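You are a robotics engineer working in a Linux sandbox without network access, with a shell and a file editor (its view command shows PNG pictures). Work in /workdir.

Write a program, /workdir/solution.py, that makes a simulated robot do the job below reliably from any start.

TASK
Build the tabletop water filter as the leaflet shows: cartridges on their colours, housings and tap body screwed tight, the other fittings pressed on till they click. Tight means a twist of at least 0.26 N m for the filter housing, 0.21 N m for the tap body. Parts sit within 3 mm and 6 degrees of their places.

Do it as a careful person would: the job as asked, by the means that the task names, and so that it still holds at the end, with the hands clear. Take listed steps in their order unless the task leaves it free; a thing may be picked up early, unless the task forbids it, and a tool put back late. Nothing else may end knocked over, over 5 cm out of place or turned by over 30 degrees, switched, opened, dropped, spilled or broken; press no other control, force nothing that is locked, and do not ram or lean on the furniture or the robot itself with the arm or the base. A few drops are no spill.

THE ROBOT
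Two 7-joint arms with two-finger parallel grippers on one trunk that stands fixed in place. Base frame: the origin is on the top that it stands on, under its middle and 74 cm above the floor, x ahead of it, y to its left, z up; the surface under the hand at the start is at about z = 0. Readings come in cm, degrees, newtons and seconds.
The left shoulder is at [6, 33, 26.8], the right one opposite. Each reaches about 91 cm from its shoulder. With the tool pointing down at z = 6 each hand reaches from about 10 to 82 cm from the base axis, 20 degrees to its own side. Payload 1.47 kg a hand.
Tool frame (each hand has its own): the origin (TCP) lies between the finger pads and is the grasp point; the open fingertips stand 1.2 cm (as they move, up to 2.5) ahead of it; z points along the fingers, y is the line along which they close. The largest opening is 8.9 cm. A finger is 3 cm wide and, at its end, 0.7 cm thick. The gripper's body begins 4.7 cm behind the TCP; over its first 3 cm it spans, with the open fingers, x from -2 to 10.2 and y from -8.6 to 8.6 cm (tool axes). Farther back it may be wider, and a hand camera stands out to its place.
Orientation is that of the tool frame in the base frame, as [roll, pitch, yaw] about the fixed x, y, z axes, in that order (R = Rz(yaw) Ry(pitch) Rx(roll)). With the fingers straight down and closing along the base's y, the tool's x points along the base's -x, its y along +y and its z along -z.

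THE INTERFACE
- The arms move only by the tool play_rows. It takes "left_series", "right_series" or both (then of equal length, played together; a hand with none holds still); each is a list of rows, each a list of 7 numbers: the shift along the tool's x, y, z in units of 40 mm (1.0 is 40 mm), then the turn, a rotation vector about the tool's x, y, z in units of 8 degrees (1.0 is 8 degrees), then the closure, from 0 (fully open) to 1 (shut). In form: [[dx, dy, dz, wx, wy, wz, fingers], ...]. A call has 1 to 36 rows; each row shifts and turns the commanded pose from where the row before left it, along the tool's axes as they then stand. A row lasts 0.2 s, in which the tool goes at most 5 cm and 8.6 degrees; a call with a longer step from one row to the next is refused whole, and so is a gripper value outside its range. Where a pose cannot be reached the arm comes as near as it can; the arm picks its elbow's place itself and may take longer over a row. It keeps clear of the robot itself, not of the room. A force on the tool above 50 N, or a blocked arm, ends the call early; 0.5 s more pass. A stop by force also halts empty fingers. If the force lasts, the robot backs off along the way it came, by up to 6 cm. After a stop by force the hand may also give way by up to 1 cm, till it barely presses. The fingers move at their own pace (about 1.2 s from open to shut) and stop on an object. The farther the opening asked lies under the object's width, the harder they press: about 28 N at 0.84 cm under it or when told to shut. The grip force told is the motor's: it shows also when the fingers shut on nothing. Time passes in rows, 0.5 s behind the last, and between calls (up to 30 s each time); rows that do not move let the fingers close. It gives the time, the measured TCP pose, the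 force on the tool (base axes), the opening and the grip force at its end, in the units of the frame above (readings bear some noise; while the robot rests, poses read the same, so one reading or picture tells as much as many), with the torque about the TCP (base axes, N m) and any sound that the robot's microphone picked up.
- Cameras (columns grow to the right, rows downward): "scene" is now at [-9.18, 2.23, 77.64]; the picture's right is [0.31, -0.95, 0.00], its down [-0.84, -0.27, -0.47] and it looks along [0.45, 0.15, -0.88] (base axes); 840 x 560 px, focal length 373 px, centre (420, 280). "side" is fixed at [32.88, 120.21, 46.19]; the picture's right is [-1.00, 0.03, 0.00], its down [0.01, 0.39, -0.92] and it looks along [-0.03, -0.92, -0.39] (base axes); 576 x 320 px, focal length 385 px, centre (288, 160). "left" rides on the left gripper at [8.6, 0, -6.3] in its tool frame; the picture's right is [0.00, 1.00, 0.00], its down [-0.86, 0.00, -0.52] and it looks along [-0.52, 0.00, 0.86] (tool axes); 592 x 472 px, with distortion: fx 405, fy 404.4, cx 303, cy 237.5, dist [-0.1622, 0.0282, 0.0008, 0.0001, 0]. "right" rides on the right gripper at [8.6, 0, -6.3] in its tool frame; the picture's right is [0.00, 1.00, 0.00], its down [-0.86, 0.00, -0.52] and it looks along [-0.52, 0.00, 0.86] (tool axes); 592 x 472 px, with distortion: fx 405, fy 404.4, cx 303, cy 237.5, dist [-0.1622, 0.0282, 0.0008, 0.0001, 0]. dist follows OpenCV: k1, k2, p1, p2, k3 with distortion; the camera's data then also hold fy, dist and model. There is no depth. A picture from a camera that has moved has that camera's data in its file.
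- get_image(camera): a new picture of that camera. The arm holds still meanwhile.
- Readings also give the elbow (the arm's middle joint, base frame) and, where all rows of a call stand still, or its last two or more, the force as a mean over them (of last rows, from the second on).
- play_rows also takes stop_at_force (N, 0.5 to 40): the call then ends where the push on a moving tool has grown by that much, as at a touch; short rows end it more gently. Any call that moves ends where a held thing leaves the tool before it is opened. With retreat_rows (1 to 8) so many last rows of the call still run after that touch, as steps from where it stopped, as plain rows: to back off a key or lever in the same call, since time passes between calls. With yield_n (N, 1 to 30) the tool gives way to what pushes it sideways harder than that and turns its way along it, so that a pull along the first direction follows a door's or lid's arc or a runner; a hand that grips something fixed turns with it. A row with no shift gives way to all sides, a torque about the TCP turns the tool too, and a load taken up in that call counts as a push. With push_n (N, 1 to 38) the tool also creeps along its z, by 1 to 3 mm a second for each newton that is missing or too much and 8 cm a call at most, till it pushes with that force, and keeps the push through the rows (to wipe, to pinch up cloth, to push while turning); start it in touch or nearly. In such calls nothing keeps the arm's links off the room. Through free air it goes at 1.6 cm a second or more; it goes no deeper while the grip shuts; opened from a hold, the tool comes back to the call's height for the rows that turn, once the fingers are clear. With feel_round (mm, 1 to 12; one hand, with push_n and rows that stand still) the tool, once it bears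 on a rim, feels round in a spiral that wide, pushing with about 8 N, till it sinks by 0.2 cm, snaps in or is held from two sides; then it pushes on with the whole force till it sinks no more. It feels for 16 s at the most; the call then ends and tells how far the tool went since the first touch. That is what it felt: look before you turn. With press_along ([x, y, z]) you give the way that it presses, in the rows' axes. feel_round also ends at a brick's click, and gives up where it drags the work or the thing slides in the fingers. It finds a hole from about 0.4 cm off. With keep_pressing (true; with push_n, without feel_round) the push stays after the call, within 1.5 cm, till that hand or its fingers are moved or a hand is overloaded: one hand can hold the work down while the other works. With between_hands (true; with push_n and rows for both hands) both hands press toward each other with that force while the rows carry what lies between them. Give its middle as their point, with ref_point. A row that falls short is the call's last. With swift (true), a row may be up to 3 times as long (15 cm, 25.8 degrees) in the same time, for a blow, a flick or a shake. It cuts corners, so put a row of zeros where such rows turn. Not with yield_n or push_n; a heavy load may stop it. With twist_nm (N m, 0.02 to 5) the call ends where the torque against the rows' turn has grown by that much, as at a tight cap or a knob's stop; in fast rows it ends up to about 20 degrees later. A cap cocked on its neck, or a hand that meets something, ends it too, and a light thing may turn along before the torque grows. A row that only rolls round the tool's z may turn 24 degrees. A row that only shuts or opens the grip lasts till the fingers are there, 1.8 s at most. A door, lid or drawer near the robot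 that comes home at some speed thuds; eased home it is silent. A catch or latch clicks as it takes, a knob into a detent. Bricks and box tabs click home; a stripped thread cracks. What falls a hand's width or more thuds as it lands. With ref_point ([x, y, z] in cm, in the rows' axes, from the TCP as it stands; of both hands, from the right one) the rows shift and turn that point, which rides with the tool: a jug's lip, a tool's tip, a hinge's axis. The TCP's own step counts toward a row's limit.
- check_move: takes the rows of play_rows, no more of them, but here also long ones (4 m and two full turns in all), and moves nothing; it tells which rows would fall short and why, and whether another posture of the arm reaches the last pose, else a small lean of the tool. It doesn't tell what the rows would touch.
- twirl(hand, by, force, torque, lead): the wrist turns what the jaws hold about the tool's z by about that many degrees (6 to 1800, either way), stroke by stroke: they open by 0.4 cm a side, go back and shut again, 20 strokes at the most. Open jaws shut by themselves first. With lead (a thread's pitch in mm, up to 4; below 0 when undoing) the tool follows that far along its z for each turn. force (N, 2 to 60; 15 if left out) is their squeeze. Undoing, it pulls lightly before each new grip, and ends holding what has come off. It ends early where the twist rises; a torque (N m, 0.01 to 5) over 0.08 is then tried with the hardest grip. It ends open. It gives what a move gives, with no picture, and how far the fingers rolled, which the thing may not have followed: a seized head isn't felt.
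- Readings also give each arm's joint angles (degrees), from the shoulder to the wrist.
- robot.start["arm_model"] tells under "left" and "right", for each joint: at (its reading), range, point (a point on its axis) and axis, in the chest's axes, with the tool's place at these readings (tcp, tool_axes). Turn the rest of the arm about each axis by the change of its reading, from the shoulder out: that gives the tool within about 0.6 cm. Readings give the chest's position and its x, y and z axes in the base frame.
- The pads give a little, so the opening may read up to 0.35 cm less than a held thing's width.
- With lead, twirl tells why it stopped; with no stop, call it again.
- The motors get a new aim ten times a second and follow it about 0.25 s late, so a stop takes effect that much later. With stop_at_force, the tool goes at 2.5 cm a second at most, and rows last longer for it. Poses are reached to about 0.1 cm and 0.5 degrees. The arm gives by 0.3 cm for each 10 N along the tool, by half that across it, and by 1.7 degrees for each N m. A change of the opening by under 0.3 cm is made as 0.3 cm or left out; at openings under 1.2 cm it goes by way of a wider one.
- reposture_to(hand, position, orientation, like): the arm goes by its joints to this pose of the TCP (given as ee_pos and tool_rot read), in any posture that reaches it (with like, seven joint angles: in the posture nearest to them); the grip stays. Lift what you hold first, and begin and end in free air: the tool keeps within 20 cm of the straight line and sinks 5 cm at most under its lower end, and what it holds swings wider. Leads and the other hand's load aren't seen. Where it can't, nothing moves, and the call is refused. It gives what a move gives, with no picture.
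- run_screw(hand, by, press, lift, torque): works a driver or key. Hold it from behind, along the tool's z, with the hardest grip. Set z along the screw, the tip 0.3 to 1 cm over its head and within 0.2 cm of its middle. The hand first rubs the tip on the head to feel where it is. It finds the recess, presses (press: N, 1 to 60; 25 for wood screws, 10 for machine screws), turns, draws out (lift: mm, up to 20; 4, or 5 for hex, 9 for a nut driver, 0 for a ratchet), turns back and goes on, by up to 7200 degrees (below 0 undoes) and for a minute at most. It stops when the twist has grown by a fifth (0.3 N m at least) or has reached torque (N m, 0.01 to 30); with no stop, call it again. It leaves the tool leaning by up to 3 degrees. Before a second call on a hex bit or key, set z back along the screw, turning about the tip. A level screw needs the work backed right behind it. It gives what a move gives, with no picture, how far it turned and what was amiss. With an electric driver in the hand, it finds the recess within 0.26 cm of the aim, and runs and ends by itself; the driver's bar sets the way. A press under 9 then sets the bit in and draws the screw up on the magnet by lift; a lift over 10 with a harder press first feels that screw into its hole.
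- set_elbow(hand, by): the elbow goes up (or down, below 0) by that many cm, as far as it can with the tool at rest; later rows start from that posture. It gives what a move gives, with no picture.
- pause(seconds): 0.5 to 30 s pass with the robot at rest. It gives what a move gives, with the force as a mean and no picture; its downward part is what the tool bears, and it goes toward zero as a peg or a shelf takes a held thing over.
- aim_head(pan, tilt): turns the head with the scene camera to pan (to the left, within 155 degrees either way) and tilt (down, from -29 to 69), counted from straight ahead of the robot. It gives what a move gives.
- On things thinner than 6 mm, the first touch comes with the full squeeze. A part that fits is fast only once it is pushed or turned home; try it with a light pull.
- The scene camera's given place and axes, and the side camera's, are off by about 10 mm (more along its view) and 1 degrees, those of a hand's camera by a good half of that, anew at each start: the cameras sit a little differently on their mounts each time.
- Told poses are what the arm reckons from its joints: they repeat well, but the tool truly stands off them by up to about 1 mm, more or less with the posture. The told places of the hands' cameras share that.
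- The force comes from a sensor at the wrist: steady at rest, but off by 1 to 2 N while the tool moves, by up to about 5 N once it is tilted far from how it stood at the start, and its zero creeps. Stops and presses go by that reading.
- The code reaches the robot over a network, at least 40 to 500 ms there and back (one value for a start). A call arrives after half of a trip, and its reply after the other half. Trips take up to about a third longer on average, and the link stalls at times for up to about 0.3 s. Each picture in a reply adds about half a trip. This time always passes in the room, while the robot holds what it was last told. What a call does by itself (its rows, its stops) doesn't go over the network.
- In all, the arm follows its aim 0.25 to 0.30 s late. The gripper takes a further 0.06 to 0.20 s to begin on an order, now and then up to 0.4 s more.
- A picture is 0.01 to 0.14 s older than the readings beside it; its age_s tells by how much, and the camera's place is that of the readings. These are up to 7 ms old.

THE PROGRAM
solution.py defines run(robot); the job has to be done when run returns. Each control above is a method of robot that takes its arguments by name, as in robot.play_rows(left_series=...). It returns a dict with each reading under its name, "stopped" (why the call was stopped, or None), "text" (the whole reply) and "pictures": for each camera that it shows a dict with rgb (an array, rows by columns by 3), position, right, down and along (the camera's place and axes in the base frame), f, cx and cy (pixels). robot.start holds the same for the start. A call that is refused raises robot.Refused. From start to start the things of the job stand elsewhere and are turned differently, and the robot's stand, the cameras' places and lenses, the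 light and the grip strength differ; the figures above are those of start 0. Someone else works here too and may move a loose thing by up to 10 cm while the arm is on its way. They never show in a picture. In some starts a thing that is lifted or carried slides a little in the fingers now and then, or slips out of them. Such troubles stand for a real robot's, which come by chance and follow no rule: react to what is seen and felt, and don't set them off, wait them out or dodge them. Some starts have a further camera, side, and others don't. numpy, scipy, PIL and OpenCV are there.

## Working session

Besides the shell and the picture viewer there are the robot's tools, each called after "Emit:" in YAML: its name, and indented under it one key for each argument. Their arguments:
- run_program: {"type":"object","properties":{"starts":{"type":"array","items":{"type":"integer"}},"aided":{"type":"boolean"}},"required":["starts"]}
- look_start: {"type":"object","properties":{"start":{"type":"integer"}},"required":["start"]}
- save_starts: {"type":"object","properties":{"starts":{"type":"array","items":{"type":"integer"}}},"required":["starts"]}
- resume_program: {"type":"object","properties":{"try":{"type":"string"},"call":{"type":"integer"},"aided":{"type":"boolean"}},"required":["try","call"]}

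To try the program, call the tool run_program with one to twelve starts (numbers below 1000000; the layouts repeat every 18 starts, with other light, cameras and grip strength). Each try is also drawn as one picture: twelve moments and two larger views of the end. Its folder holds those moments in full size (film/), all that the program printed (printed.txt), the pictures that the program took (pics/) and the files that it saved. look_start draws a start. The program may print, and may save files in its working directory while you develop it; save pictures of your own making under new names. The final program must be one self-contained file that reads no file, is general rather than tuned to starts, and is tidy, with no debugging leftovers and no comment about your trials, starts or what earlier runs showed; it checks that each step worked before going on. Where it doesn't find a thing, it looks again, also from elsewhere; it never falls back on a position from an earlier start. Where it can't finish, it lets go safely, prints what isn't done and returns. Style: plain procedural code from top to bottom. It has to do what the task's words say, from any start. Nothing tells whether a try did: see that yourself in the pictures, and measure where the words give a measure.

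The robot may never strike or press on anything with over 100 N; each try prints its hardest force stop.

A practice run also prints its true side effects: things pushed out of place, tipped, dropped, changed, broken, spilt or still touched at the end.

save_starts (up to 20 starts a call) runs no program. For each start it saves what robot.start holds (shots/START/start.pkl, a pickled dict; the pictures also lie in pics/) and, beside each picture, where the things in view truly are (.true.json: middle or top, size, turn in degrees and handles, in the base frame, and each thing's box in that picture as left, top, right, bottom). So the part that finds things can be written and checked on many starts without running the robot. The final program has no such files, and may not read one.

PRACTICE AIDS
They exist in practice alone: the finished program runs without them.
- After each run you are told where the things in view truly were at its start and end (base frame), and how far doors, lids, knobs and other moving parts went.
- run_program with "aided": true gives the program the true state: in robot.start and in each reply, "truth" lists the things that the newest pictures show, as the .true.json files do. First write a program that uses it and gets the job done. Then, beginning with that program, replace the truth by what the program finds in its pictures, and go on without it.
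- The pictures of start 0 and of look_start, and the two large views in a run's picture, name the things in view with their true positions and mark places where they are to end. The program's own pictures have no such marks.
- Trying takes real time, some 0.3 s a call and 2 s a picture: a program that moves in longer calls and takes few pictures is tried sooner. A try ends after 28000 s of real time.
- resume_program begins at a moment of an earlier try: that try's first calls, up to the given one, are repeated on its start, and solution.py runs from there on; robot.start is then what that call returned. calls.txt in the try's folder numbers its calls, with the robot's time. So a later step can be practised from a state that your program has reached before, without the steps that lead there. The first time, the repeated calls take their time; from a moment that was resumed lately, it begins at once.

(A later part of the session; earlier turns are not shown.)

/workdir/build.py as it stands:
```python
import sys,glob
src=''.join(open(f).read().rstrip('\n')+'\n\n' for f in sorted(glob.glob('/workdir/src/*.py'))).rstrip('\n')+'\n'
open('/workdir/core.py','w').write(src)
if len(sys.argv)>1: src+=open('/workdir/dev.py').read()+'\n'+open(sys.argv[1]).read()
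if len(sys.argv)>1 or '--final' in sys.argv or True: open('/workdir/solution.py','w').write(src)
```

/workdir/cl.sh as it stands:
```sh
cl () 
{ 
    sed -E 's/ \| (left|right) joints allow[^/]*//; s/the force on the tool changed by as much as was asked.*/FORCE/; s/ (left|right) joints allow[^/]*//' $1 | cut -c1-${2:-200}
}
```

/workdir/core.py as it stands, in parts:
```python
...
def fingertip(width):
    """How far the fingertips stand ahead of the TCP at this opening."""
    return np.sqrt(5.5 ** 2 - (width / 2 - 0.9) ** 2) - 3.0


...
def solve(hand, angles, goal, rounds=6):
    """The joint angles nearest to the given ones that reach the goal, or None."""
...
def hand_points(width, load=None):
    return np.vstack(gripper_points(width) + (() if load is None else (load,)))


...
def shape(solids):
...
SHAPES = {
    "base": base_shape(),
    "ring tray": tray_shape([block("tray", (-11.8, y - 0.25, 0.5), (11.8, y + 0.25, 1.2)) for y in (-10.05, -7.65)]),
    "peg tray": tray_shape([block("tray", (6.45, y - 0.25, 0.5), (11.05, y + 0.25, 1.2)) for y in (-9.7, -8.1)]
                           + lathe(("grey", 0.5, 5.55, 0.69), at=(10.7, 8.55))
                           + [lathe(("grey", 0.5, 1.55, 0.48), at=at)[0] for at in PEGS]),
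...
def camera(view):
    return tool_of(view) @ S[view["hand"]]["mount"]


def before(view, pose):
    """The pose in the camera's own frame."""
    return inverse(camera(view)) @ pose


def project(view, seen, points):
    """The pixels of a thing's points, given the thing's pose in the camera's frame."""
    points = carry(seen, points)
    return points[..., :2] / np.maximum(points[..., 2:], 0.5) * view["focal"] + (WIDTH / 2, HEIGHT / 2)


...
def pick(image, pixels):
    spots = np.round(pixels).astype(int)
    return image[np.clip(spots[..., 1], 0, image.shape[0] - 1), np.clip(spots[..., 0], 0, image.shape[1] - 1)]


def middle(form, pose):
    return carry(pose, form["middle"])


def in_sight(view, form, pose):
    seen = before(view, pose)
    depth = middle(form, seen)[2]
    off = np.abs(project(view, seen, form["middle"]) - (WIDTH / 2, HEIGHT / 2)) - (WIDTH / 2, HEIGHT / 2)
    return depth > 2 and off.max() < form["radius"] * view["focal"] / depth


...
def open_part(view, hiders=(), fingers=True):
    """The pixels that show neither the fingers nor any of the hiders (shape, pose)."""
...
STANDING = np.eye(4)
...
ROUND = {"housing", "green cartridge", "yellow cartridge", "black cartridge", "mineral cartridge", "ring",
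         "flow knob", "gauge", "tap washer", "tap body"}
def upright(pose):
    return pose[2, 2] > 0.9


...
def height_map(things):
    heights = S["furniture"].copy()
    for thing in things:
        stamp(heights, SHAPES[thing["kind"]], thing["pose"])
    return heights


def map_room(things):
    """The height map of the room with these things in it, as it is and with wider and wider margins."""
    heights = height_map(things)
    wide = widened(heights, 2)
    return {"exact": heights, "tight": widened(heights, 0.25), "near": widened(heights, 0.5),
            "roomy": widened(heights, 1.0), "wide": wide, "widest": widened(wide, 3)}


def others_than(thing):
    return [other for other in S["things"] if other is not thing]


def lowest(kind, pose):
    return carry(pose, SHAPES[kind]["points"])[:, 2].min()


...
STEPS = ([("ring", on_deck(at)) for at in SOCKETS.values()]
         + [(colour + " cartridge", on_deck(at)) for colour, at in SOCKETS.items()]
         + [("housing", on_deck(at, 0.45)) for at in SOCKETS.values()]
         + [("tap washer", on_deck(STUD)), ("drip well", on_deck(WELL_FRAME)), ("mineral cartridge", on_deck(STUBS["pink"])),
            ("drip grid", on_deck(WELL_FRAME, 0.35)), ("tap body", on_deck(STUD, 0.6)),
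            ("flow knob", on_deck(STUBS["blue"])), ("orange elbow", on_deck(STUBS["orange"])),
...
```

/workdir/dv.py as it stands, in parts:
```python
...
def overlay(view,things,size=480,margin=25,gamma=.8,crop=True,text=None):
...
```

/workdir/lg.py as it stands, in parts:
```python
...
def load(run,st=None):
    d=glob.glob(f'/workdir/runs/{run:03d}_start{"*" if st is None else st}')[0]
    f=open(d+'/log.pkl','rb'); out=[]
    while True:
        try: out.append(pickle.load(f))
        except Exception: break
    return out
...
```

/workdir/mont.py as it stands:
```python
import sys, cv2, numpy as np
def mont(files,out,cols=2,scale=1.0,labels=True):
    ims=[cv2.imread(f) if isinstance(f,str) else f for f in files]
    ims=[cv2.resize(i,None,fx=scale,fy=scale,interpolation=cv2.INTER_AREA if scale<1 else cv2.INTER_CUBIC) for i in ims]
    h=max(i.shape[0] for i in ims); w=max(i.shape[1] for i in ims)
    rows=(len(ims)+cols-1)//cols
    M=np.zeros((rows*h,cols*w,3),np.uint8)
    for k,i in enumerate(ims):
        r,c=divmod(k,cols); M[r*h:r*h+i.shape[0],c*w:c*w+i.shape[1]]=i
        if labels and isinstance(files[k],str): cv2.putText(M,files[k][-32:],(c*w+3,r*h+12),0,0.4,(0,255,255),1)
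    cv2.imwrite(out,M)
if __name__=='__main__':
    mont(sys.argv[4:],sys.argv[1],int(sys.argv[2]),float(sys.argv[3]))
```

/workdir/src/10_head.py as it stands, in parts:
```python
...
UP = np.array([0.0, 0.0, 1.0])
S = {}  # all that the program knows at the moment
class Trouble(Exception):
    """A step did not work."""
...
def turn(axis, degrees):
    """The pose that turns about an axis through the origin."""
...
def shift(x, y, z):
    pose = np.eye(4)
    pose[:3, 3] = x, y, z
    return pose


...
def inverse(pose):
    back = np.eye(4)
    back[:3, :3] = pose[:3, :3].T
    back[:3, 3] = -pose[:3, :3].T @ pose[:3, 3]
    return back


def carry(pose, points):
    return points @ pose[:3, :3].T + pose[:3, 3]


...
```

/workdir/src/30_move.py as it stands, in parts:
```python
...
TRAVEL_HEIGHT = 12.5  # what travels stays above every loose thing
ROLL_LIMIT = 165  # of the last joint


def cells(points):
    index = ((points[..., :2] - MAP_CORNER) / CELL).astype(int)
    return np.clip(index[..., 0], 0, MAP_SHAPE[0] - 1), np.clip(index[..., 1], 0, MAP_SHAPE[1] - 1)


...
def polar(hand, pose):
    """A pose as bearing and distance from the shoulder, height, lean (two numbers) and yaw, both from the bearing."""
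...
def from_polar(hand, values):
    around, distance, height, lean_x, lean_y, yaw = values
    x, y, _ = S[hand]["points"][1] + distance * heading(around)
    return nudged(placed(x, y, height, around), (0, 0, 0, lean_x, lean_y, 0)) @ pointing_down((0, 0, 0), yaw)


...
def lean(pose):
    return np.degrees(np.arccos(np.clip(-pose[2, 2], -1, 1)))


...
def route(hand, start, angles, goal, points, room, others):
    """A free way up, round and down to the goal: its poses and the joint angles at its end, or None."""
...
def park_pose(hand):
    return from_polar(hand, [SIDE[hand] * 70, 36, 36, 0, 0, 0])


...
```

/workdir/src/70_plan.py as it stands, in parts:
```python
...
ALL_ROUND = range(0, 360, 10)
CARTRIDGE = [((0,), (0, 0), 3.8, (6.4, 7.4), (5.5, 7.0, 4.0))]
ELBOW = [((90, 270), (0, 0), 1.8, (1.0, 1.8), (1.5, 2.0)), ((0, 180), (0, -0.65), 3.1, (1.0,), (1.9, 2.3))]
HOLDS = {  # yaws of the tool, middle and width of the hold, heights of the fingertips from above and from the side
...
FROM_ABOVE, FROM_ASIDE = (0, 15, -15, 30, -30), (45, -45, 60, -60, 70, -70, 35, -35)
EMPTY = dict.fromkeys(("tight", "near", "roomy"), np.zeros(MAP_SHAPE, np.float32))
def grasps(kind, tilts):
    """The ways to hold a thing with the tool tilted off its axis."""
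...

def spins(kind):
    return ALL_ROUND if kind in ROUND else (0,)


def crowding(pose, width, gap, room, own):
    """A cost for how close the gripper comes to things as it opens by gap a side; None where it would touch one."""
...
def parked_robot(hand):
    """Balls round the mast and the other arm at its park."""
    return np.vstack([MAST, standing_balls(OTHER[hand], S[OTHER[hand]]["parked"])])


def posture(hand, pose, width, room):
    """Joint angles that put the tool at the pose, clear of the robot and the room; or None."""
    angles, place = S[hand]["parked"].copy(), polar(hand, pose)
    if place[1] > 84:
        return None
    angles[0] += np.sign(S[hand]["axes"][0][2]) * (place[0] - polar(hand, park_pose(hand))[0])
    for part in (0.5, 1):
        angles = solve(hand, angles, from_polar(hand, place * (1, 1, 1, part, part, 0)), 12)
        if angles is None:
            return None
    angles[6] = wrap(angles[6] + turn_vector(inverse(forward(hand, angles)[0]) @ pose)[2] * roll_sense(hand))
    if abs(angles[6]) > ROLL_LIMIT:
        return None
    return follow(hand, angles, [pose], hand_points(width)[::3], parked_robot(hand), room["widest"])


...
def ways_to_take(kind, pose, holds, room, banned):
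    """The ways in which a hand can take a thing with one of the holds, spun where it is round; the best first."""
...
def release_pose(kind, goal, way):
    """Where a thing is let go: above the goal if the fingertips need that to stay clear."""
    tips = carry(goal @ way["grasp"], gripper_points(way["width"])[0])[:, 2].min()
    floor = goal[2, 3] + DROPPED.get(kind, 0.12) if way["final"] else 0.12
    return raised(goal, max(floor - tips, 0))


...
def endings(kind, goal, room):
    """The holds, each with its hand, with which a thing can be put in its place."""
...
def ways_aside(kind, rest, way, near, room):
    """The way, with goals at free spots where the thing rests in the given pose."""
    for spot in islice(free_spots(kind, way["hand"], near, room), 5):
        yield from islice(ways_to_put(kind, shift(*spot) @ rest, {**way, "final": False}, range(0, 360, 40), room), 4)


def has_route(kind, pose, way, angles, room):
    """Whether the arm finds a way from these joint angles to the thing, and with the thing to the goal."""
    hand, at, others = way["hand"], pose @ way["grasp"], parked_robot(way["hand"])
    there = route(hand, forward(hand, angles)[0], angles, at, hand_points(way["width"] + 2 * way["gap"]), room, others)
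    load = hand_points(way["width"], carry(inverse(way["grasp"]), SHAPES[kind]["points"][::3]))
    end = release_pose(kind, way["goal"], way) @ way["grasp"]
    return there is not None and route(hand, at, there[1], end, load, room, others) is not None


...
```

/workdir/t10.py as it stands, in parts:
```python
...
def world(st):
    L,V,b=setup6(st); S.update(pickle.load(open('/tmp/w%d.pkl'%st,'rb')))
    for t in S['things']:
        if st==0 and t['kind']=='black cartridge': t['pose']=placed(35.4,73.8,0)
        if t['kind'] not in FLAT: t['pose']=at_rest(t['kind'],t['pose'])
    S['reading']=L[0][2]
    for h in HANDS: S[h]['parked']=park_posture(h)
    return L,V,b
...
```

View /workdir/start0/pics/000_scene.png

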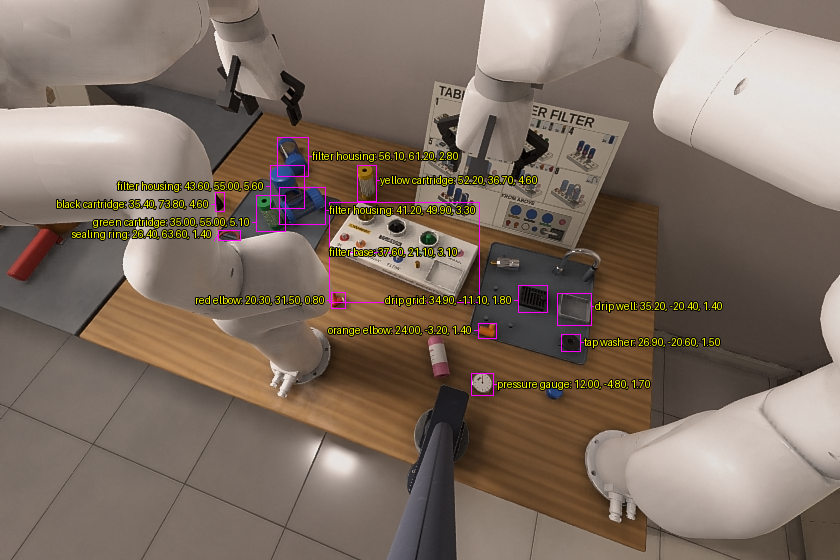

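```bash
cd /workdir; ls; ls v | head -30; ls runs/002_start0 | head; cat dv.py lg.py
```

```text
__pycache__
build.py
c6.pkl
cal1.pkl
cal1.py
cl.sh
core.py
dev.py
dv.py
fake.py
kin0.py
lg.py
lib0.py
m1.pkl
m1.py
m10.py
m11.py
m2.pkl
m2.py
m3.py
m4.py
m5.py
m6.py
m7.py
m8.py
m9.pkl
m9.py
mont.py
ortho.py
ov.py
pics
runs
shots
solution.py
src
src_c3
start0
t1.py
t10.py
t11.py
t12.py
t2.py
t3.py
t4.py
t5.py
t6.py
t7.py
t8.py
t9.py
u.py
v
vis0.py
x
a.png
a0.pkl
calls.txt
film
film.png
l0.pkl
l1.pkl
l2.pkl
l3.pkl
l4.pkl
l5.pkl
# dev helpers on top of core
from core import *
import core,lg,pickle,time
from mont import mont
np.set_printoptions(precision=2,suppress=True,linewidth=170)
def setup(L):
    S.clear(); S.update(reading=L[0][2],views=[],fine={}); learn_arms(L[0][2]); V=[]
    for h,p,r,t in lg.pics(L):
        if h in HANDS: S['reading']=r; v=make_view(h,p); v['truth']=t; V.append(v)
    S['views']=V; return V
def overlay(view,things,size=480,margin=25,gamma=.8,crop=True,text=None):
    Q=[project(view,before(view,p),outline(view,f,before(view,p),500)[0]) for f,p in things]; Q=np.vstack(Q+[np.zeros((0,2))])
    if crop and len(Q): lo=np.maximum(Q.min(0)-margin,0).astype(int); hi=np.minimum(Q.max(0)+margin,(WIDTH,HEIGHT)).astype(int)
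    else: lo,hi=np.array([0,0]),np.array([WIDTH,HEIGHT])
    zoom=size/max(hi-lo)
    im=cv2.resize((255*(view['image'][lo[1]:hi[1],lo[0]:hi[0],::-1]/255.)**gamma).astype(np.uint8),None,fx=zoom,fy=zoom,interpolation=cv2.INTER_CUBIC)
    for q in Q: cv2.circle(im,tuple(np.round(((q-lo+.5)*zoom-.5)*8).astype(int)),5,(0,255,0),-1,cv2.LINE_AA,3)
    im=cv2.rotate(im,cv2.ROTATE_180)
    if text: cv2.putText(im,text,(3,14),0,.5,(0,255,255),1,cv2.LINE_AA)
    return im
def tbase(L):
    t=[t for t in L[0][2]['truth'] if t['name']=='filter base'][0]; return placed(*t['centre'][:2],0,t['yaw'])
def six(p): return np.r_[p[:3,3],turn_vector(p)]
def setup6(st):
    L=lg.load(6,st); V=setup(L); b,c=pickle.load(open('/workdir/c6.pkl','rb'))[st]
    for h in HANDS: S[h].update(c[h])
    S['things']=[{'kind':'base','pose':b}]; return L,V,b
def mapimg(H,scale=12):
    im=cv2.applyColorMap(np.clip(np.sqrt(np.maximum(H,0)/scale)*255,0,255).astype(np.uint8),cv2.COLORMAP_TURBO)
    return np.ascontiguousarray(im[160:560,200:860][::-1,::-1])
import pickle,glob,numpy as np
def load(run,st=None):
    d=glob.glob(f'/workdir/runs/{run:03d}_start{"*" if st is None else st}')[0]
    f=open(d+'/log.pkl','rb'); out=[]
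    while True:
        try: out.append(pickle.load(f))
        except Exception: break
    return out
def pics(L):
    """[(hand, picture, readings before, truth)]"""
    out=[]; rd=L[0][2]
    for n,kw,r,cpu in L[1:]:
        if isinstance(r,str): continue
        if n=='get_image': out.append((kw['camera'],r['pictures'][kw['camera']],rd,r.get('truth')))
        elif 'left_ee_pos' in r: rd=r
    return out
```

```bash
cd /workdir; python3 -c "
import pickle,cv2,numpy as np,glob
from mont import mont
F=sorted(glob.glob('runs/002_start0/l*.pkl')); print(F)
ims=[]
for f in F[:6]:
    p=pickle.load(open(f,'rb'))
    if isinstance(p,tuple): p=p[0]
    while 'rgb' not in p: p=p['pictures'] if 'pictures' in p else list(p.values())[0]
    ims.append(cv2.rotate(p['rgb'][...,::-1].copy(),cv2.ROTATE_180))
h=np.vstack([np.hstack(ims[:3]),np.hstack(ims[3:6])]); cv2.imwrite('v/a.png',h); print(h.shape)
"
```

```text
['runs/002_start0/l0.pkl', 'runs/002_start0/l1.pkl', 'runs/002_start0/l2.pkl', 'runs/002_start0/l3.pkl', 'runs/002_start0/l4.pkl', 'runs/002_start0/l5.pkl', 'runs/002_start0/l6.pkl', 'runs/002_start0/l7.pkl']
(944, 1776, 3)
```

View /workdir/v/a.png

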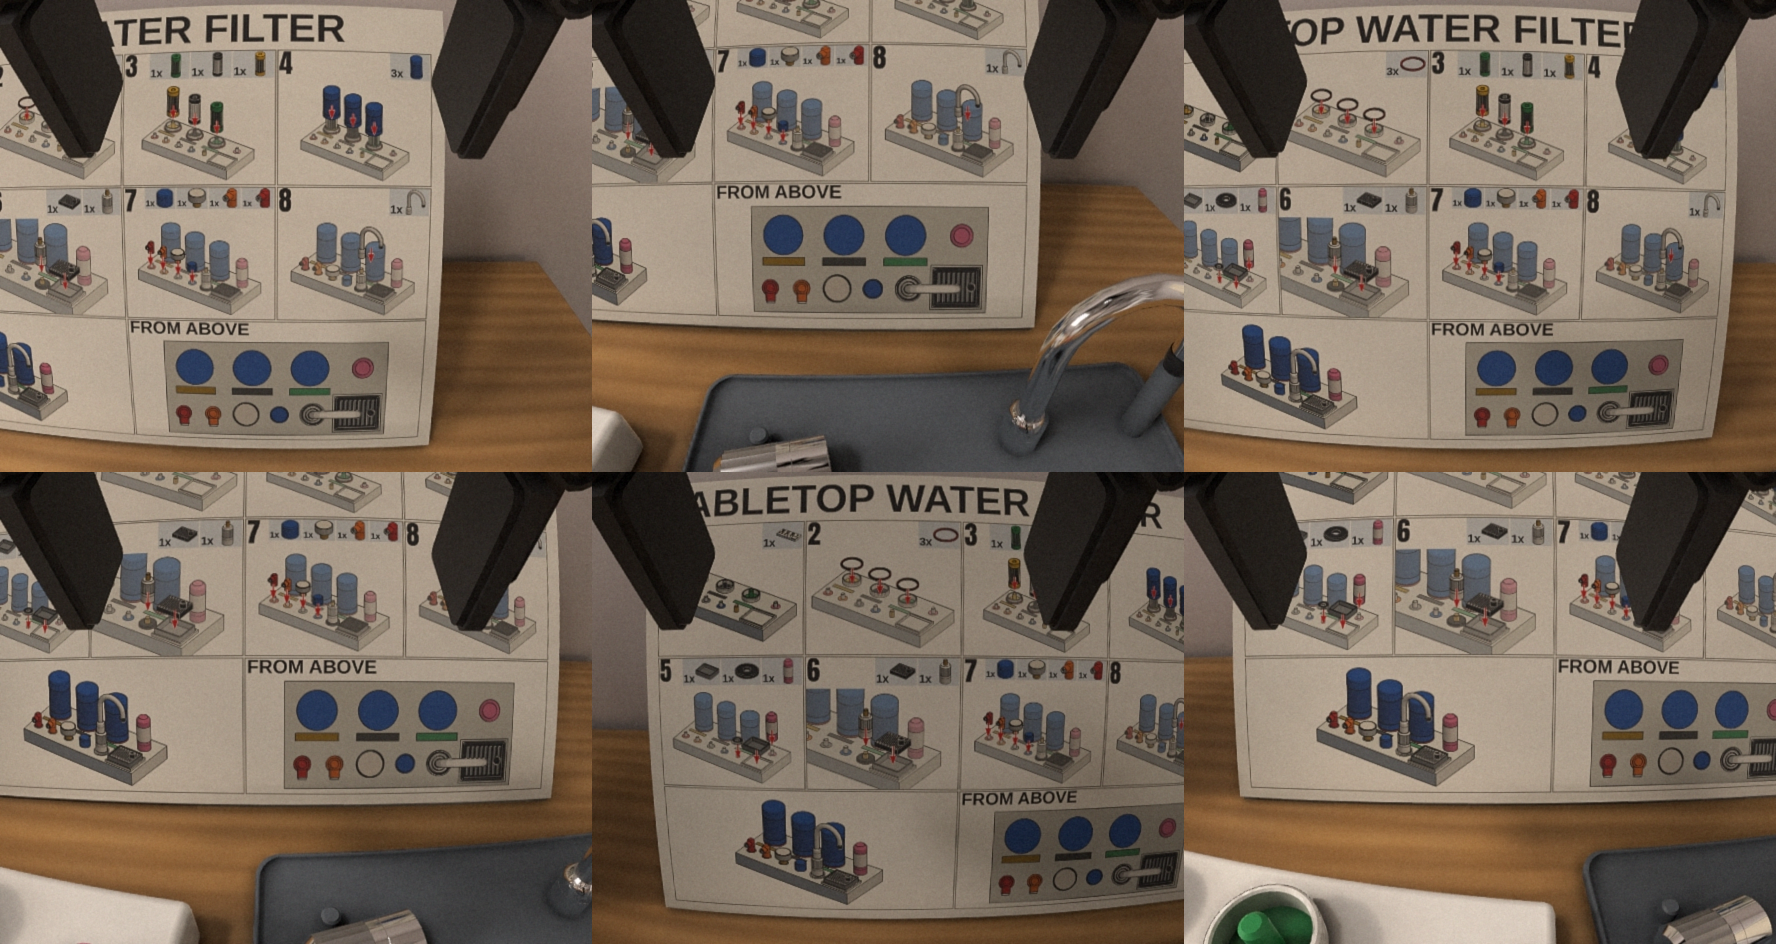

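```bash
cd /workdir; sed -i 's/((0, 180), (0, -0.65), 3.1, (1.0,), (1.9, 2.3))/((0, 180), (0, -0.5), 2.8, (1.0,), (1.9, 2.3))/' src/70_plan.py; python3 build.py; python3 t11.py 0:red 1:red 2:ora 4:ora 6:ora 6:red 7:ora 10:ora 2>&1 | cut -c1-260
```

```text
== 0:red at [20.4 31.3  0.8] axis [-0.74 -0.67 -0.  ] base [38. 21.] -96
 ends [('l', 30, 2.8, np.float64(16.1)), ('l', 30, 2.8, np.float64(16.4))]
  above 4 free 0 reach []
  aside 32 free 12 reach []
     ['noIK d13', '[123.  53. -52. 110. -55.  -7. 115.] m52 gap-7.4 head9.3']
  level 24 free 10 reach [(('r', 21), 2)]
  d 2 right 21 there False route False [21. 18.] ['[71. 72.  3. 35. 12. 88. 27.] m38 gap2.8 head12.9', '[71. 71.  2. 27. 13. 96. 29.] m30 gap2.3 head18.8', 'noIK d66']
  d 2 right 21 there False route False [21. 18.] ['[71. 72.  3. 35. 12. 88. 27.] m38 gap2.8 head12.9', '[71. 71.  2. 27. 13. 96. 29.] m30 gap2.3 head18.8', 'noIK d66']
== 1:red at [ 12.5 -20.5   0.8] axis [-0.83 -0.56 -0.  ] base [29. -8.] 106
 ends [('r', 0, 1.8, np.float64(3.8)), ('l', 0, 1.8, np.float64(5.0)), ('r', 15, 1.8, np.float64(8.4)), ('r', 15, 1.8, np.float64(9.5)), ('l', 15, 1.8, np.float64(10.0)), ('l', 15, 1.8, np.float64(11.2)), ('l', 15, 1.8, np.float64(12.4)), ('r', 30, 1.8, np.flo
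  above 4 free 0 reach []
  aside 32 free 12 reach []
     ['[ 97.  58.   0.  66. -29.  92. 137.] m38 gap-3.8 head7.8', 'noIK d12']
  level 24 free 8 reach [(('l', 21), 2)]
  d 2 left 21 there False route False [45. -2.] ['[ 72.  29.   5. 113.  29.  40. -92.] m68 gap2.0 head7.8', '[ 75.  22.   1. 113.  28.  47. -89.] m68 gap1.8 head13.8', '[ 77.  16.  -3. 109.  26.  56. -85.] m72 gap-0.0 head20.2']
  d 2 left 21 there False route False [45. -2.] ['[ 72.  29.   5. 113.  29.  40. -92.] m68 gap2.0 head7.8', '[ 75.  22.   1. 113.  28.  47. -89.] m68 gap1.8 head13.8', '[ 77.  16.  -3. 109.  26.  56. -85.] m72 gap-0.0 head20.2']
== 2:ora at [ 31.9 -22.6   0.8] axis [-0.99 -0.11  0.  ] base [33.  3.] -90
 ends [('l', 0, 1.8, np.float64(3.3)), ('r', 0, 1.8, np.float64(3.4)), ('r', 15, 1.8, np.float64(7.5)), ('l', 15, 1.8, np.float64(8.1)), ('l', 15, 1.8, np.float64(8.6)), ('r', 15, 1.8, np.float64(8.8)), ('r', 15, 1.8, np.float64(9.9)), ('l', 15, 1.8, np.float6
  above 4 free 0 reach []
  aside 32 free 0 reach []
  level 24 free 0 reach []
== 4:ora at [ 20.7 -20.2   0.8] axis [-0.69 -0.73 -0.  ] base [34. -8.] -90
 ends [('l', 0, 1.8, np.float64(3.3)), ('r', 0, 1.8, np.float64(3.3)), ('l', 15, 1.8, np.float64(7.4)), ('r', 15, 1.8, np.float64(7.4)), ('l', 15, 1.8, np.float64(8.3)), ('r', 15, 1.8, np.float64(8.4)), ('l', 15, 1.8, np.float64(9.9)), ('r', 15, 1.8, np.float6
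  above 4 free 0 reach []
  aside 32 free 12 reach []
     ['[ 89.  65.  -1.  53. -26.  99. 137.] m38 gap-7.9 head7.8', 'noIK d18']
  level 24 free 2 reach [(('l', 6), 1)]
  d 2 left 6 there False route False [19. -6.] ['[ 74.  35.   1. 102.   4.  48. -62.] m79 gap2.2 head13.4', '[ 74.  29.   0. 100.   4.  56. -61.] m81 gap1.0 head19.4', '[ 74.  24.  -0.  96.   3.  65. -61.] m85 gap-1.0 head26.4']
  d 2 left 6 there False route False [19. -6.] ['[ 74.  35.   1. 102.   4.  48. -62.] m79 gap2.2 head13.4', '[ 74.  29.   0. 100.   4.  56. -61.] m81 gap1.0 head19.4', '[ 74.  24.  -0.  96.   3.  65. -61.] m85 gap-1.0 head26.4']
== 6:ora at [  2.6 -41.3   0.8] axis [ 0.73 -0.68  0.  ] base [28. -1.] -90
 ends [('l', 0, 1.8, np.float64(3.1)), ('r', 0, 1.8, np.float64(3.2)), ('l', 15, 1.8, np.float64(7.2)), ('r', 15, 1.8, np.float64(7.4)), ('l', 15, 1.8, np.float64(8.1)), ('r', 15, 1.8, np.float64(8.6)), ('l', 15, 1.8, np.float64(9.7)), ('r', 15, 1.8, np.float6
  above 4 free 0 reach []
  aside 32 free 4 reach []
     ['noIK d76', '[-95. -10.  36. 172. -13.  59. 175.] m-0 gap0.2 head9.4']
  level 24 free 0 reach []
== 6:red at [ 24.  -24.2   0.8] axis [-0.84 -0.55 -0.  ] base [28. -1.] -90
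 ends [('l', 0, 1.8, np.float64(5.1)), ('r', 0, 1.8, np.float64(5.3)), ('r', 15, 1.8, np.float64(9.4)), ('r', 15, 1.8, np.float64(10.8)), ('l', 15, 1.8, np.float64(11.5)), ('l', 15, 1.8, np.float64(11.7)), ('r', 15, 1.8, np.float64(11.8)), ('l', 15, 1.8, np.fl
  above 4 free 0 reach []
  aside 32 free 0 reach []
  level 24 free 0 reach []
== 7:ora at [ 24.2 -13.5   1.3] axis [0.53 0.85 0.  ] base [31. 10.] -92
 ends [('r', 0, 1.8, np.float64(3.4)), ('l', 0, 1.8, np.float64(4.9)), ('r', 0, 1.8, np.float64(6.4)), ('r', 15, 1.8, np.float64(7.6)), ('l', 0, 1.8, np.float64(7.9)), ('r', 15, 1.8, np.float64(9.0)), ('r', 15, 1.8, np.float64(9.9)), ('l', 15, 1.8, np.float64(
  above 4 free 0 reach []
  aside 32 free 0 reach []
  level 24 free 6 reach []
     ['[ 76.  29.  -0. 110. -23.  53. 151.] m24 gap1.0 head12.5', '[ 40. -18.   9. 187.  -2. -10.  -8.] m-6 gap-1.2 head12.5']
== 10:ora at [ 50.5 -27.4   0.8] axis [-0.47 -0.88  0.  ] base [34. -3.] -90
 ends [('l', 0, 1.8, np.float64(3.3)), ('r', 0, 1.8, np.float64(3.4)), ('l', 15, 1.8, np.float64(7.4)), ('r', 15, 1.8, np.float64(7.5)), ('l', 15, 1.8, np.float64(8.1)), ('r', 15, 1.8, np.float64(8.5)), ('r', 15, 1.8, np.float64(9.9)), ('l', 15, 1.8, np.float6
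  above 4 free 0 reach []
  aside 32 free 0 reach []
  level 24 free 0 reach []
```

```bash
cd /workdir; cat > t13.py <<'E'
from t10 import *
def upto(st,kind):
    L,V,b=world(st)
    for k,loc in STEPS:
        t=[t for t in S['things'] if t['kind']==k and not t.get('done')][0]
        if k.startswith(kind): return b,t,b@loc,V
        t['done']=True; t['pose']=b@loc
ims=[]
for a in sys.argv[1:]:
    st,kind=a.split(':'); b,t,goal,V=upto(int(st),kind); H=height_map(S['things']); i,j=cells(middle(SHAPES[t['kind']],t['pose']))
    im=cv2.applyColorMap(np.clip(np.sqrt(np.maximum(H[i-40:i+40,j-40:j+40],0)/5)*255,0,255).astype(np.uint8),cv2.COLORMAP_TURBO)[::-1,::-1]
    im=cv2.resize(im,(300,300),interpolation=0); cv2.putText(im,a,(3,14),0,.5,(255,255,255),1)
    v=min([v for v in V if in_sight(v,SHAPES[t['kind']],t['pose']) and pick(open_part(v),project(v,before(v,t['pose']),SHAPES[t['kind']]['middle']))],key=lambda v:np.linalg.norm(camera(v)[:3,3]-t['pose'][:3,3]))
    o=overlay(v,[(SHAPES[t['kind']],t['pose'])],300,45); c=np.zeros((300,300,3),np.uint8); c[:o.shape[0],:o.shape[1]]=o[:300,:300]
    ims.append(np.vstack([im,c]))
cv2.imwrite('v/a.png',np.hstack(ims))
E
python3 t13.py 2:ora 6:red 7:ora 10:ora 6:ora
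```

```text
(no output)
```

View /workdir/v/a.png

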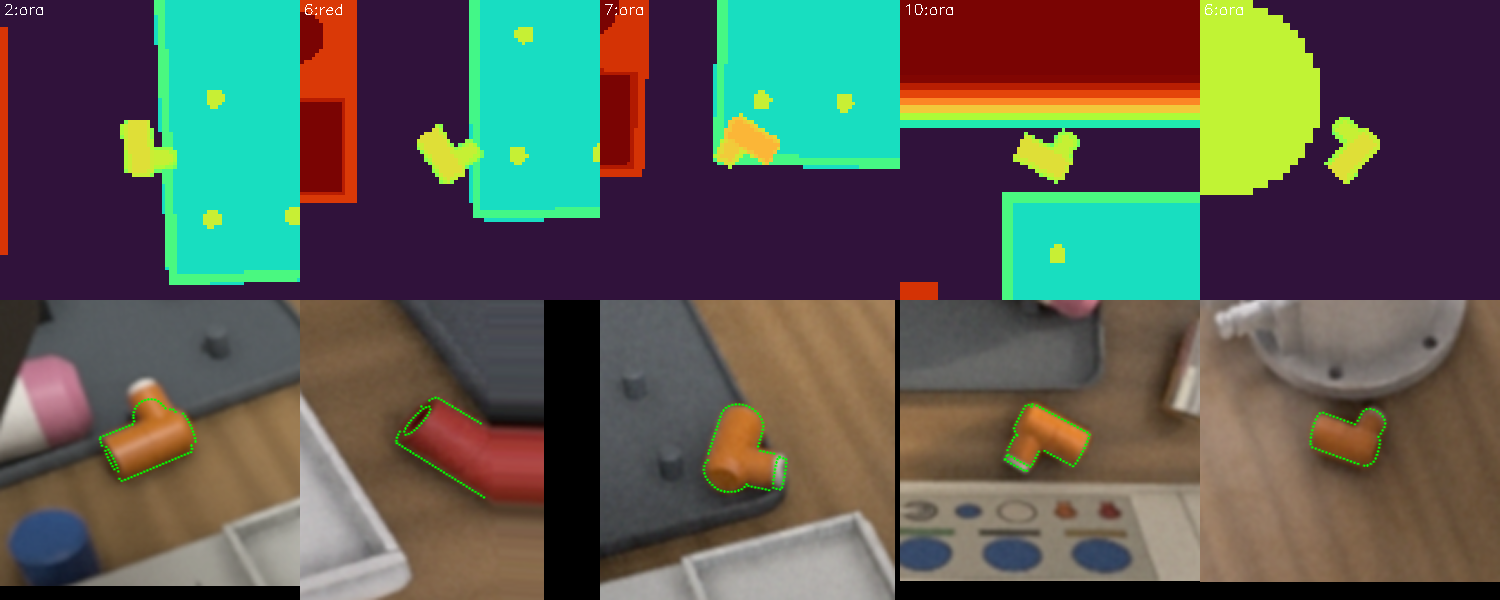

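```bash
cd /workdir; python3 - <<'E'
import re
p='src/70_plan.py'; s=open(p).read()
s=s.replace('''def spins(kind):''','''def end_grasps(kind):
    """The ways to hold a short thing that lies on its side between its two ends."""
    length = SHAPES[kind]["points"][:, 2].max()
    across = shift(0, 0, length / 2) @ turn((1, 0, 0), 90)
    return [{"cost": 2 * abs(aside) - 3 * dip, "width": length,
             "grasp": turn(UP, spin) @ across @ turn(UP, flip) @ shift(aside, 0, dip - fingertip(length))}
            for spin, flip, dip, aside in product(spins(kind)[:1] if kind in ROUND else ALL_ROUND, (0, 180), (0.55, 0.2), (0, 0.5, -0.5, 1, -1))
            if length < 7]


def spins(kind):''')
s=s.replace('''    angles, place = S[hand]["parked"].copy(), polar(hand, pose)
    if place[1] > 84:
        return None
    angles[0] += np.sign(S[hand]["axes"][0][2]) * (place[0] - polar(hand, park_pose(hand))[0])
    for part in (0.5, 1):
        angles = solve(hand, angles, from_polar(hand, place * (1, 1, 1, part, part, 0)), 12)
''','''    angles, place, home = S[hand]["parked"].copy(), polar(hand, pose), polar(hand, park_pose(hand))
    if place[1] > 84:
        return None
    angles[0] += np.sign(S[hand]["axes"][0][2]) * (place[0] - home[0])
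    for part in (0.5, 1):
        angles = solve(hand, angles, from_polar(hand, [place[0], *(home + part * (place - home))[1:5], 0]), 12)
''')
a=s.index('def has_route'); 
s=s[:a]+'''def has_route(kind, pose, way, room):
    """Whether the arm finds a way from its park to the thing, and with the thing to the goal."""
    hand, at, others = way["hand"], pose @ way["grasp"], parked_robot(way["hand"])
    there = route(hand, park_pose(hand), S[hand]["parked"], at, hand_points(way["width"] + 2 * way["gap"]), room, others)
    load = hand_points(way["width"], carry(inverse(way["grasp"]), SHAPES[kind]["points"][::3]))
    end = release_pose(kind, way["goal"], way) @ way["grasp"]
    return there is not None and route(hand, at, there[1], end, load, room, others) is not None


def standing_grasps(kind, tilts):
    """The holds with which a thing can be stood on the table."""
    return [{**hold, "cost": hold["cost"] + lean(hold["grasp"]) ** 2 / 1200} for hold in grasps(kind, tilts)
            if crowding(shift(20, 0, 0.1) @ hold["grasp"], hold["width"], 0.3, EMPTY, EMPTY["near"]) is not None]


def next_move(kind, pose, ends, room, banned, depth):
    """A move after which depth more take the thing to its place with one of the endings; or None."""
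    if depth == 0:
        ways = ({**way, "goal": way["goal"] @ turn(UP, -way["spin"])}
                for way in islice(ways_to_take(kind, pose, ends if upright(pose) else [], room, banned), 8))
        return next((way for way in ways if has_route(kind, pose, way, room)), None)
    here = middle(SHAPES[kind], pose)
    choices = [(STANDING, standing_grasps(kind, FROM_ABOVE if upright(pose) else FROM_ASIDE))]
    if depth > 1 and not upright(pose):
        level = shift(-here[0], -here[1], -lowest(kind, pose)) @ pose
        choices.insert(0, (level, grasps(kind, FROM_ASIDE + (90, -90, 110, -110, 135, -135)) + end_grasps(kind)))
    for rest, holds in choices if kind != "spout" else []:
        for way in islice(ways_to_take(kind, pose, holds, room, banned), 8):
            moves = ways_aside(kind, rest, way, (here + ends[0]["goal"][:3, 3]) / 2 * (1, 1, 0), room)
            for move in islice((move for move in moves if next_move(kind, move["goal"], ends, room, [], depth - 1)), 2):
                if has_route(kind, pose, move, room):
                    return move
    return None


def plan(thing, goal, banned):
    """The next move of a thing: to its place if a hand can do that, or else to a free spot to be gripped anew."""
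    kind, room = thing["kind"], map_room(others_than(thing))
    ends = endings(kind, goal, room)
    if not ends:
        raise Trouble("no hand reaches its place")
    for depth in range(3):
        way = next_move(kind, thing["pose"], ends, room, banned, depth)
        if way:
            return way
    raise Trouble("no hand finds a way to take it")
'''
open(p,'w').write(s)
p='src/30_move.py'; s=open(p).read()
s=s.replace('SIDE[hand] * 70','SIDE[hand] * PARK_BEARING').replace('ROLL_LIMIT = 165  # of the last joint','ROLL_LIMIT = 165  # of the last joint\nPARK_BEARING = 115  # this far out, a parked arm\'s shoulder bulges away from the middle of the table')
open(p,'w').write(s)
E
python3 build.py; (python3 t10.py 0 1 2 3 4 5 > /tmp/a.txt 2>&1 &  python3 t10.py 6 7 8 9 10 11 > /tmp/b.txt 2>&1; wait); cat /tmp/a.txt /tmp/b.txt
```

```text
0 |rin l15/15 |rin l15/15 |rin l15/15 |yel l |bla l |gre l |hou l31/60 l |hou l48/45 l |hou l |tap l |dri r |min l45/45 l |dri l15/15 |tap r10/10 r30/60 r@-90 |flo FAIL(finds )[16s] |ora r45/45 r |red r16/16 l31/60 l30/30[7s] |gau r |spo l 33s
1 |rin r |rin r |rin r |yel r |bla r |gre l |hou l30/60 r |hou l |hou l |tap r |dri r15/15 |min l20/70 l |dri r15/15 |tap r@-80 |flo r30/30@-130 |ora l45/45 r |red l14/14 l21/70 r |gau r |spo r 14s
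2 |rin r |rin l |rin l |yel l |bla l |gre l |hou l20/70 l |hou l |hou l |tap r |dri r |min r30/60 r |dri r15/15 |tap r@-90 |flo r30/30@40 |ora l14/14 l21/70 l |red r4/4 l21/70 l |gau r15/15 |spo r 10s
3 |rin r15/15 |rin r15/15 |rin r15/15 |yel l |bla l |gre r |hou l20/70 l |hou r |hou r |tap r |dri r30/30 |min r46/45 r |dri r15/15 |tap r30/60 l@-80 |flo r30/30@40 |ora r4/4 l30/60 r |red r4/4 l21/70 r |gau l15/15 |spo r 11s
4 |rin r15/15 |rin r15/15 |rin r15/15 |yel l |bla l |gre l |hou l22/70 r |hou l |hou l |tap r |dri r |min r20/20 l30/60 r |dri r15/15 |tap r@-100 |flo l30/30@50 |ora l4/4 l31/60 r |red l26/26 l21/70 l |gau r15/15 |spo r 13s
5 |rin l30/30 |rin r |rin r15/15 |yel l |bla l |gre r |hou l30/60 l |hou l |hou l |tap r15/15 |dri r |min r31/60 r |dri r15/15 |tap r l46/45 l@-80 |flo l30/30@40 |ora r36/36 l31/60 l |red r4/4 l31/60 l |gau l15/15 |spo r 13s
6 |rin r |rin r15/15 |rin r15/15 |yel l |bla l |gre l |hou l30/60 l |hou l |hou l |tap r15/15 |dri r |min r45/45 r |dri r15/15 |tap r@-90 |flo l30/30@40 |ora r34/34 l31/60 l |red l14/14 l21/70 l |gau l |spo r 12s
7 |rin l |rin l |rin r |yel l |bla l |gre l |hou l30/60 l |hou l |hou l |tap l |dri r30/30 |min l45/45 l |dri l15/15 |tap l l30/60 l@-80 |flo r r30/30@40[11s] |ora r4/4 l21/70 l |red l21/21 l21/70 r |gau r15/15 |spo r 25s
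8 |rin l |rin r |rin r |yel l |bla l |gre l |hou l l45/45 l |hou l |hou l |tap r |dri r |min r22/22! l20/70 r |dri r15/15 |tap r10/10 l20/70 l@-80 |flo r30/30@80 |ora r21/21 l21/70 l |red r45/45 r |gau l |spo r 14s
9 |rin l |rin l30/30 |rin r15/15 |yel l |bla l |gre l |hou l31/60 l |hou l |hou l |tap l15/15 |dri r30/30 |min l l20/70 l |dri l15/15 |tap r10/10 l22/70 l@-80 |flo r30/30@-130 |ora l31/60 r |red r6/6 l21/70 l15/15 |gau l |spo r 17s
10 |rin r15/15 |rin r15/15 |rin l15/15 |yel l |bla l |gre l |hou l45/45 l |hou r41/60 l |hou l |tap r15/15 |dri l |min r45/45 r |dri r15/15 |tap r l30/60 l@-80 |flo r30/30@-140 |ora r16/16 l31/60 l |red l36/36 l21/70 l15/15 |gau l15/15 |spo r 13s
11 |rin l |rin l |rin r |yel r15/15 |bla l |gre l |hou l36/60 l |hou l |hou l |tap r |dri r |min r30/60 r |dri r15/15 |tap l l30/60 r@-100 |flo l30/30@40 |ora r21/70 r |red r16/16 r31/60 l15/15 |gau l30/30 |spo r 13s
```

```bash
cd /workdir; . ./cl.sh; cl runs/007_start9/notes.txt 170 | head -70; grep -n "gauge" -A9 runs/007_start8/notes.txt | head -0; cl runs/007_start1/notes.txt 190 | tail -32
```

```text
36 92 things [base ring  peg t spout housi housi housi green yello miner ring ring ring red e orang flow  gauge drip  black tap w tap b drip ]
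36 92 PLAN tap washer right False 30.0 30.0 3.80 0.80
38 106 see tap washer 0.58 [-0.07 0.03 0.03 0.04 0.01 0.59]
40 109 see tap washer 0.62 [-0.01 -0.01 0.06 1.76 0.24 0.87]
41 111 down tap washer [-0.01 0.06 -0.03 -0.04 0 0.25] None
42 114 grip tap washer 3.67 27.2
44 119 held tap washer 0.59 [-0.16 0.01 0.05 0.04 2.42 0.02] [0.03 0.02 0.05 0.48 1.42 0.49]
45 121 near dz 0.39 xy [0.04 -0.04] F [0.90 -1.30 -0.90] M [0.16 0.07 0.08] open 3.67
46 124 touch dz -0.25 xy [-0.03 -0.06] F [0.50 -1.00 0] M [0.11 0.05 0.05] open 3.67/ stopped in row 6 (right hand): FORCE
49 127 after tap washer 0.70 [0.02 0.08 -0.20 0.23 0.26 -0.11] true [0.15 -0.05 -3.80 0 149.0]
49 127 ERROR Trouble('no hand finds a way to take it') 
49 127 ERROR Trouble('no hand finds a way to take it') 
49 127 PLAN drip well right True 0 0.11 5.60 0.80
51 131 see drip well 0.67 [-0.10 -0.06 0.07 -0.02 -0.40 0.63]
53 133 see drip well 0.55 [0.08 0.01 0.13 0 -2.32 -0.09]
54 136 down drip well [-0.02 0.02 0.01 0.10 0 0.09] None
55 138 grip drip well 5.59 27.4
57 142 held drip well 0.33 [0.03 0 -0.16 0.17 1.63 -0.09] [0.03 0.02 0.03 0.38 0.29 0.27]
57 142 base base 0.49 [-0.08 -0.02 -0.04 0 -0.01 0.20] [0.02 0.03 0.03 0.05 0.05 0.11]
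58 144 near dz 0.86 xy [0.05 0.08] F [-0.10 0 -0.40] M [0.02 0 0] open 5.59
59 145 touch dz 0.68 xy [0.11 0] F [0 -1.40 -0.40] M [-0.04 0.03 -0.03] open 5.59/ stopped in row 4 (right hand): FORCE
62 148 after drip well 0.42 [0.11 -0.16 0.51 -0.31 -2.41 0.03] true [0.12 0.02 -0.10 0 -90.0]
62 148 PLAN mineral cartridge right False 46.9 45.0 3.20 0.80
62 148 ERROR Trouble('no free way for the right hand') 
62 148 PLAN mineral cartridge right False 46.9 45.0 3.20 0.80
62 148 ERROR Trouble('no free way for the right hand') 
62 148 PLAN mineral cartridge right False 46.9 45.0 3.20 0.80
62 148 ERROR Trouble('no free way for the right hand') 
62 148 PLAN drip grid right True 15.0 15.1 1.30 0.80
64 155 see drip grid 0.65 [-0.03 -0.10 0.18 0.04 -0.28 -0.26]
66 158 see drip grid 0.70 [0.01 0.01 0.14 1.07 -1.93 0.34]
67 160 down drip grid [-0.02 0 -0.02 0.33 0.10 -0.11] None
68 162 grip drip grid 1.28 28.0
70 165 held drip grid 0.50 [-0.09 0.01 0.13 -0.17 -0.85 0.29] [0.05 0.02 0.05 0.43 1.13 0.34]
70 165 base base 0.71 [0.12 0 0 0 0.01 -0.08] [0.01 0.01 0.03 0.05 0.05 0.10]
71 167 near dz 2.04 xy [-0.02 0] F [0.10 0.10 0.10] M [-0.02 0.01 0.01] open 1.28
72 170 touch dz 0.36 xy [0 0.04] F [-0.20 0 0.90] M [-0.02 0 -0.01] open 1.28/ stopped in row 14 (right hand): FORCE
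75 173 after drip grid 0.74 [-0.09 0 0.88 0.66 1.52 -0.31] true [0.02 0.04 0.30 0 -90.0]
75 173 PLAN tap body right False 30.1 60.0 2.80 0.80
77 180 see tap body 0.44 [-0.09 -0.03 -0.09 0.64 0.04 -0.01]
79 183 see tap body 0.26 [0.02 0.02 -0.02 0.26 0.97 -0.87]
80 186 down tap body [-0.04 -0.08 0.01 -0.06 0.16 -0.26] None
81 187 grip tap body 0 22.9
83 194 held tap body 0.02 [-0.02 0.01 -0.01 0 0.46 0.01] [0.07 0.03 0.09 0.50 1.71 0.48]
84 196 near dz 0.40 xy [0.11 -0.02] F [1.40 -1.30 -0.40] M [0.13 0.06 0.21] open 0
85 198 touch dz -0.55 xy [-0.05 0.09] F [1.30 -1.60 -0.40] M [0.15 0.05 0.25] open 0
88 201 after tap body 0.02 [0.02 0.06 -0.53 0.28 0.01 -0.62] true None
88 201 PLAN tap body right True 0 0.10 2.80 0.80
90 205 see tap body 0.03 [0.11 -0.21 0 0 -0.03 0.20]
90 205 ERROR Trouble('the tap body is not where it was') 
90 205 PLAN tap body right True 0 0.10 2.80 0.80
92 207 see tap body 0.03 [0.08 0.16 0 -0.02 -0.01 0.24]
92 207 ERROR Trouble('the tap body is not where it was') 
92 207 PLAN flow knob right True 0 0.10 2.80 0.80
92 207 ERROR Trouble('no free way for the right hand') 
92 207 PLAN flow knob right True 0 0.10 2.80 0.80
92 207 ERROR Trouble('no free way for the right hand') 
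92 207 PLAN flow knob right True 0 0.10 2.80 0.80
92 207 ERROR Trouble('no free way for the right hand') 
92 207 PLAN gauge left True 0 0.10 4.00 0.80
93 211 ERROR Trouble('no free way for the left hand') 
93 211 PLAN gauge right False 15.0 15.0 4.00 0.80
95 221 see gauge 0.46 [-0.02 0.12 0.07 -0.21 0.42 0]
97 223 see gauge 0.48 [-0.19 -0.11 0.01 -0.88 2.93 2.39]
98 226 down gauge [-0.07 0.02 0 0.05 -0.33 0.17] None
99 228 grip gauge 3.96 27.4
101 232 held gauge 0.54 [-0.05 0 0.03 -0.03 0.53 0] [0.03 0.02 0.03 0.35 0.28 0.49]
102 234 near dz 0.42 xy [0.02 0.05] F [-0.80 0.10 -0.30] M [-0.01 -0.11 0.01] open 3.96
103 236 touch dz -0.03 xy [0.06 0.01] F [-0.60 0.30 0.30] M [-0.04 -0.08 0.02] open 3.96/ stopped in row 6 (right hand): FORCE
106 239 after gauge 0.55 [0.35 0.12 -0.06 0.57 -4.06 1.55] true [0.35 0.05 -3.80 0 141.0]
92 217 push30 dz -0.79 xy [0.27 0.34] F [-5.60 -4.00 24.6] M [-0.12 0.08 -0.02] open 3.60
95 221 after black cartridge 0.23 [-0.14 -0.42 -1.49 -2.37 -1.25 -105.8] true [0.09 0.14 -0.10 0 10.0]
95 221 PLAN housing right True 0 0.15 5.60 0.80
97 225 see housing 0.62 [-0.04 -0.09 0.09 0.35 -0.05 -0.06]
99 227 see housing 0.61 [0.01 0.05 0.04 0.40 -0.07 -1.00]
100 231 down housing [0.03 0.01 -0.02 0 -0.10 0.37] None
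101 233 grip housing 5.52 27.2
103 237 held housing 0.55 [-0.08 -0.02 0.10 0.25 0.56 -0.03] [0.02 0.01 0.02 0.16 0.15 0.49]
103 237 base base 0.72 [-0.01 0.02 -0.02 0 0 0.03] [0.02 0.01 0.04 0.05 0.05 0.06]
105 240 held housing 0.54 [-0.01 0.02 0.01 -0.25 -0.04 0] [0.02 0.01 0.02 0.16 0.15 0.49]
105 240 base base 0.79 [-0.03 -0.03 0.01 0 0 0] [0.01 0.01 0.03 0.05 0.05 0.06]
106 242 near dz 1.33 xy [0.02 0.07] F [-0.10 0.10 -1.20] M [-0.03 -0.01 0] open 5.52
107 244 touch dz 0.91 xy [0.01 0.02] F [0.20 0 -0.20] M [-0.10 0.01 0] open 5.52/ stopped in row 5 (right hand): FORCE
108 319 twirl dz 0.13 xy [-0.14 -0.08] F [-0.30 0.50 -0.30] M [-0.08 -0.06 -0.02] open 6.91 | fingers rolled: 1031.0 / strokes: 8 / stopped: the twist at the wrist rose to the torque asked f
109 319 true [-0.01 -0.01 0.40 0 -118.0] [0.19 0.14 -3.80 0 106.0]
112 322 after housing 0.61 [-0.02 0.16 0.19 0.74 0.11 100.8] true [-0.01 -0.01 0.40 0 -118.0]
112 322 PLAN housing left True 0 0.14 5.60 0.80
115 331 see housing 0.55 [0.07 -0.07 0.13 -0.46 -0.72 2.00]
117 333 see housing 0.55 [0.11 -0.09 0.12 -0.56 -1.07 -0.43]
118 337 down housing [0.04 0 -0.02 0 0 -0.27] None
119 339 grip housing 5.59 27.1
121 342 held housing 0.52 [-0.15 0.01 0.11 0.13 0.53 -0.02] [0.02 0.01 0.02 0.16 0.16 0.49]
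121 342 base base 0.81 [0.05 0 0.01 0 0 -0.20] [0.01 0.02 0.06 0.05 0.05 0.11]
123 345 held housing 0.55 [-0.01 0 0.02 0.01 0.07 0] [0.02 0.01 0.02 0.16 0.15 0.49]
123 345 base base 0.81 [-0.04 0.03 0.03 0 0 -0.04] [0.01 0.02 0.04 0.05 0.05 0.09]
124 347 near dz 1.38 xy [0.01 0] F [-0.10 -0.30 -0.30] M [0.04 -0.03 0.01] open 5.59
125 349 touch dz 0.88 xy [-0.09 0.01] F [-0.20 -0.10 0.80] M [0.02 0.03 -0.03] open 5.59/ stopped in row 6 (left hand): FORCE
126 416 twirl dz 0.24 xy [-0.12 0.05] F [-0.30 -0.30 0.50] M [0.04 -0.06 0.01] open 7.03 | fingers rolled: 1070.0 / strokes: 7
127 416 true [0.02 -0.01 0.40 0 -116.0] [0.16 0.12 -3.80 0 106.0]
128 430 twirl dz 0.29 xy [-0.15 0.08] F [-0.30 -0.20 0.30] M [0.02 -0.05 0] open 7.01 | fingers rolled: 0.0 / strokes: 2 / stopped: the twist at the wrist rose to the torque asked for
129 430 true [0.02 -0.01 0.40 0 -123.0] [0.16 0.12 -3.80 0 106.0]
132 433 after housing 0.67 [0 -0.05 0.20 -0.24 -0.55 45.7] true [0.02 -0.01 0.40 0 -123.0]
```

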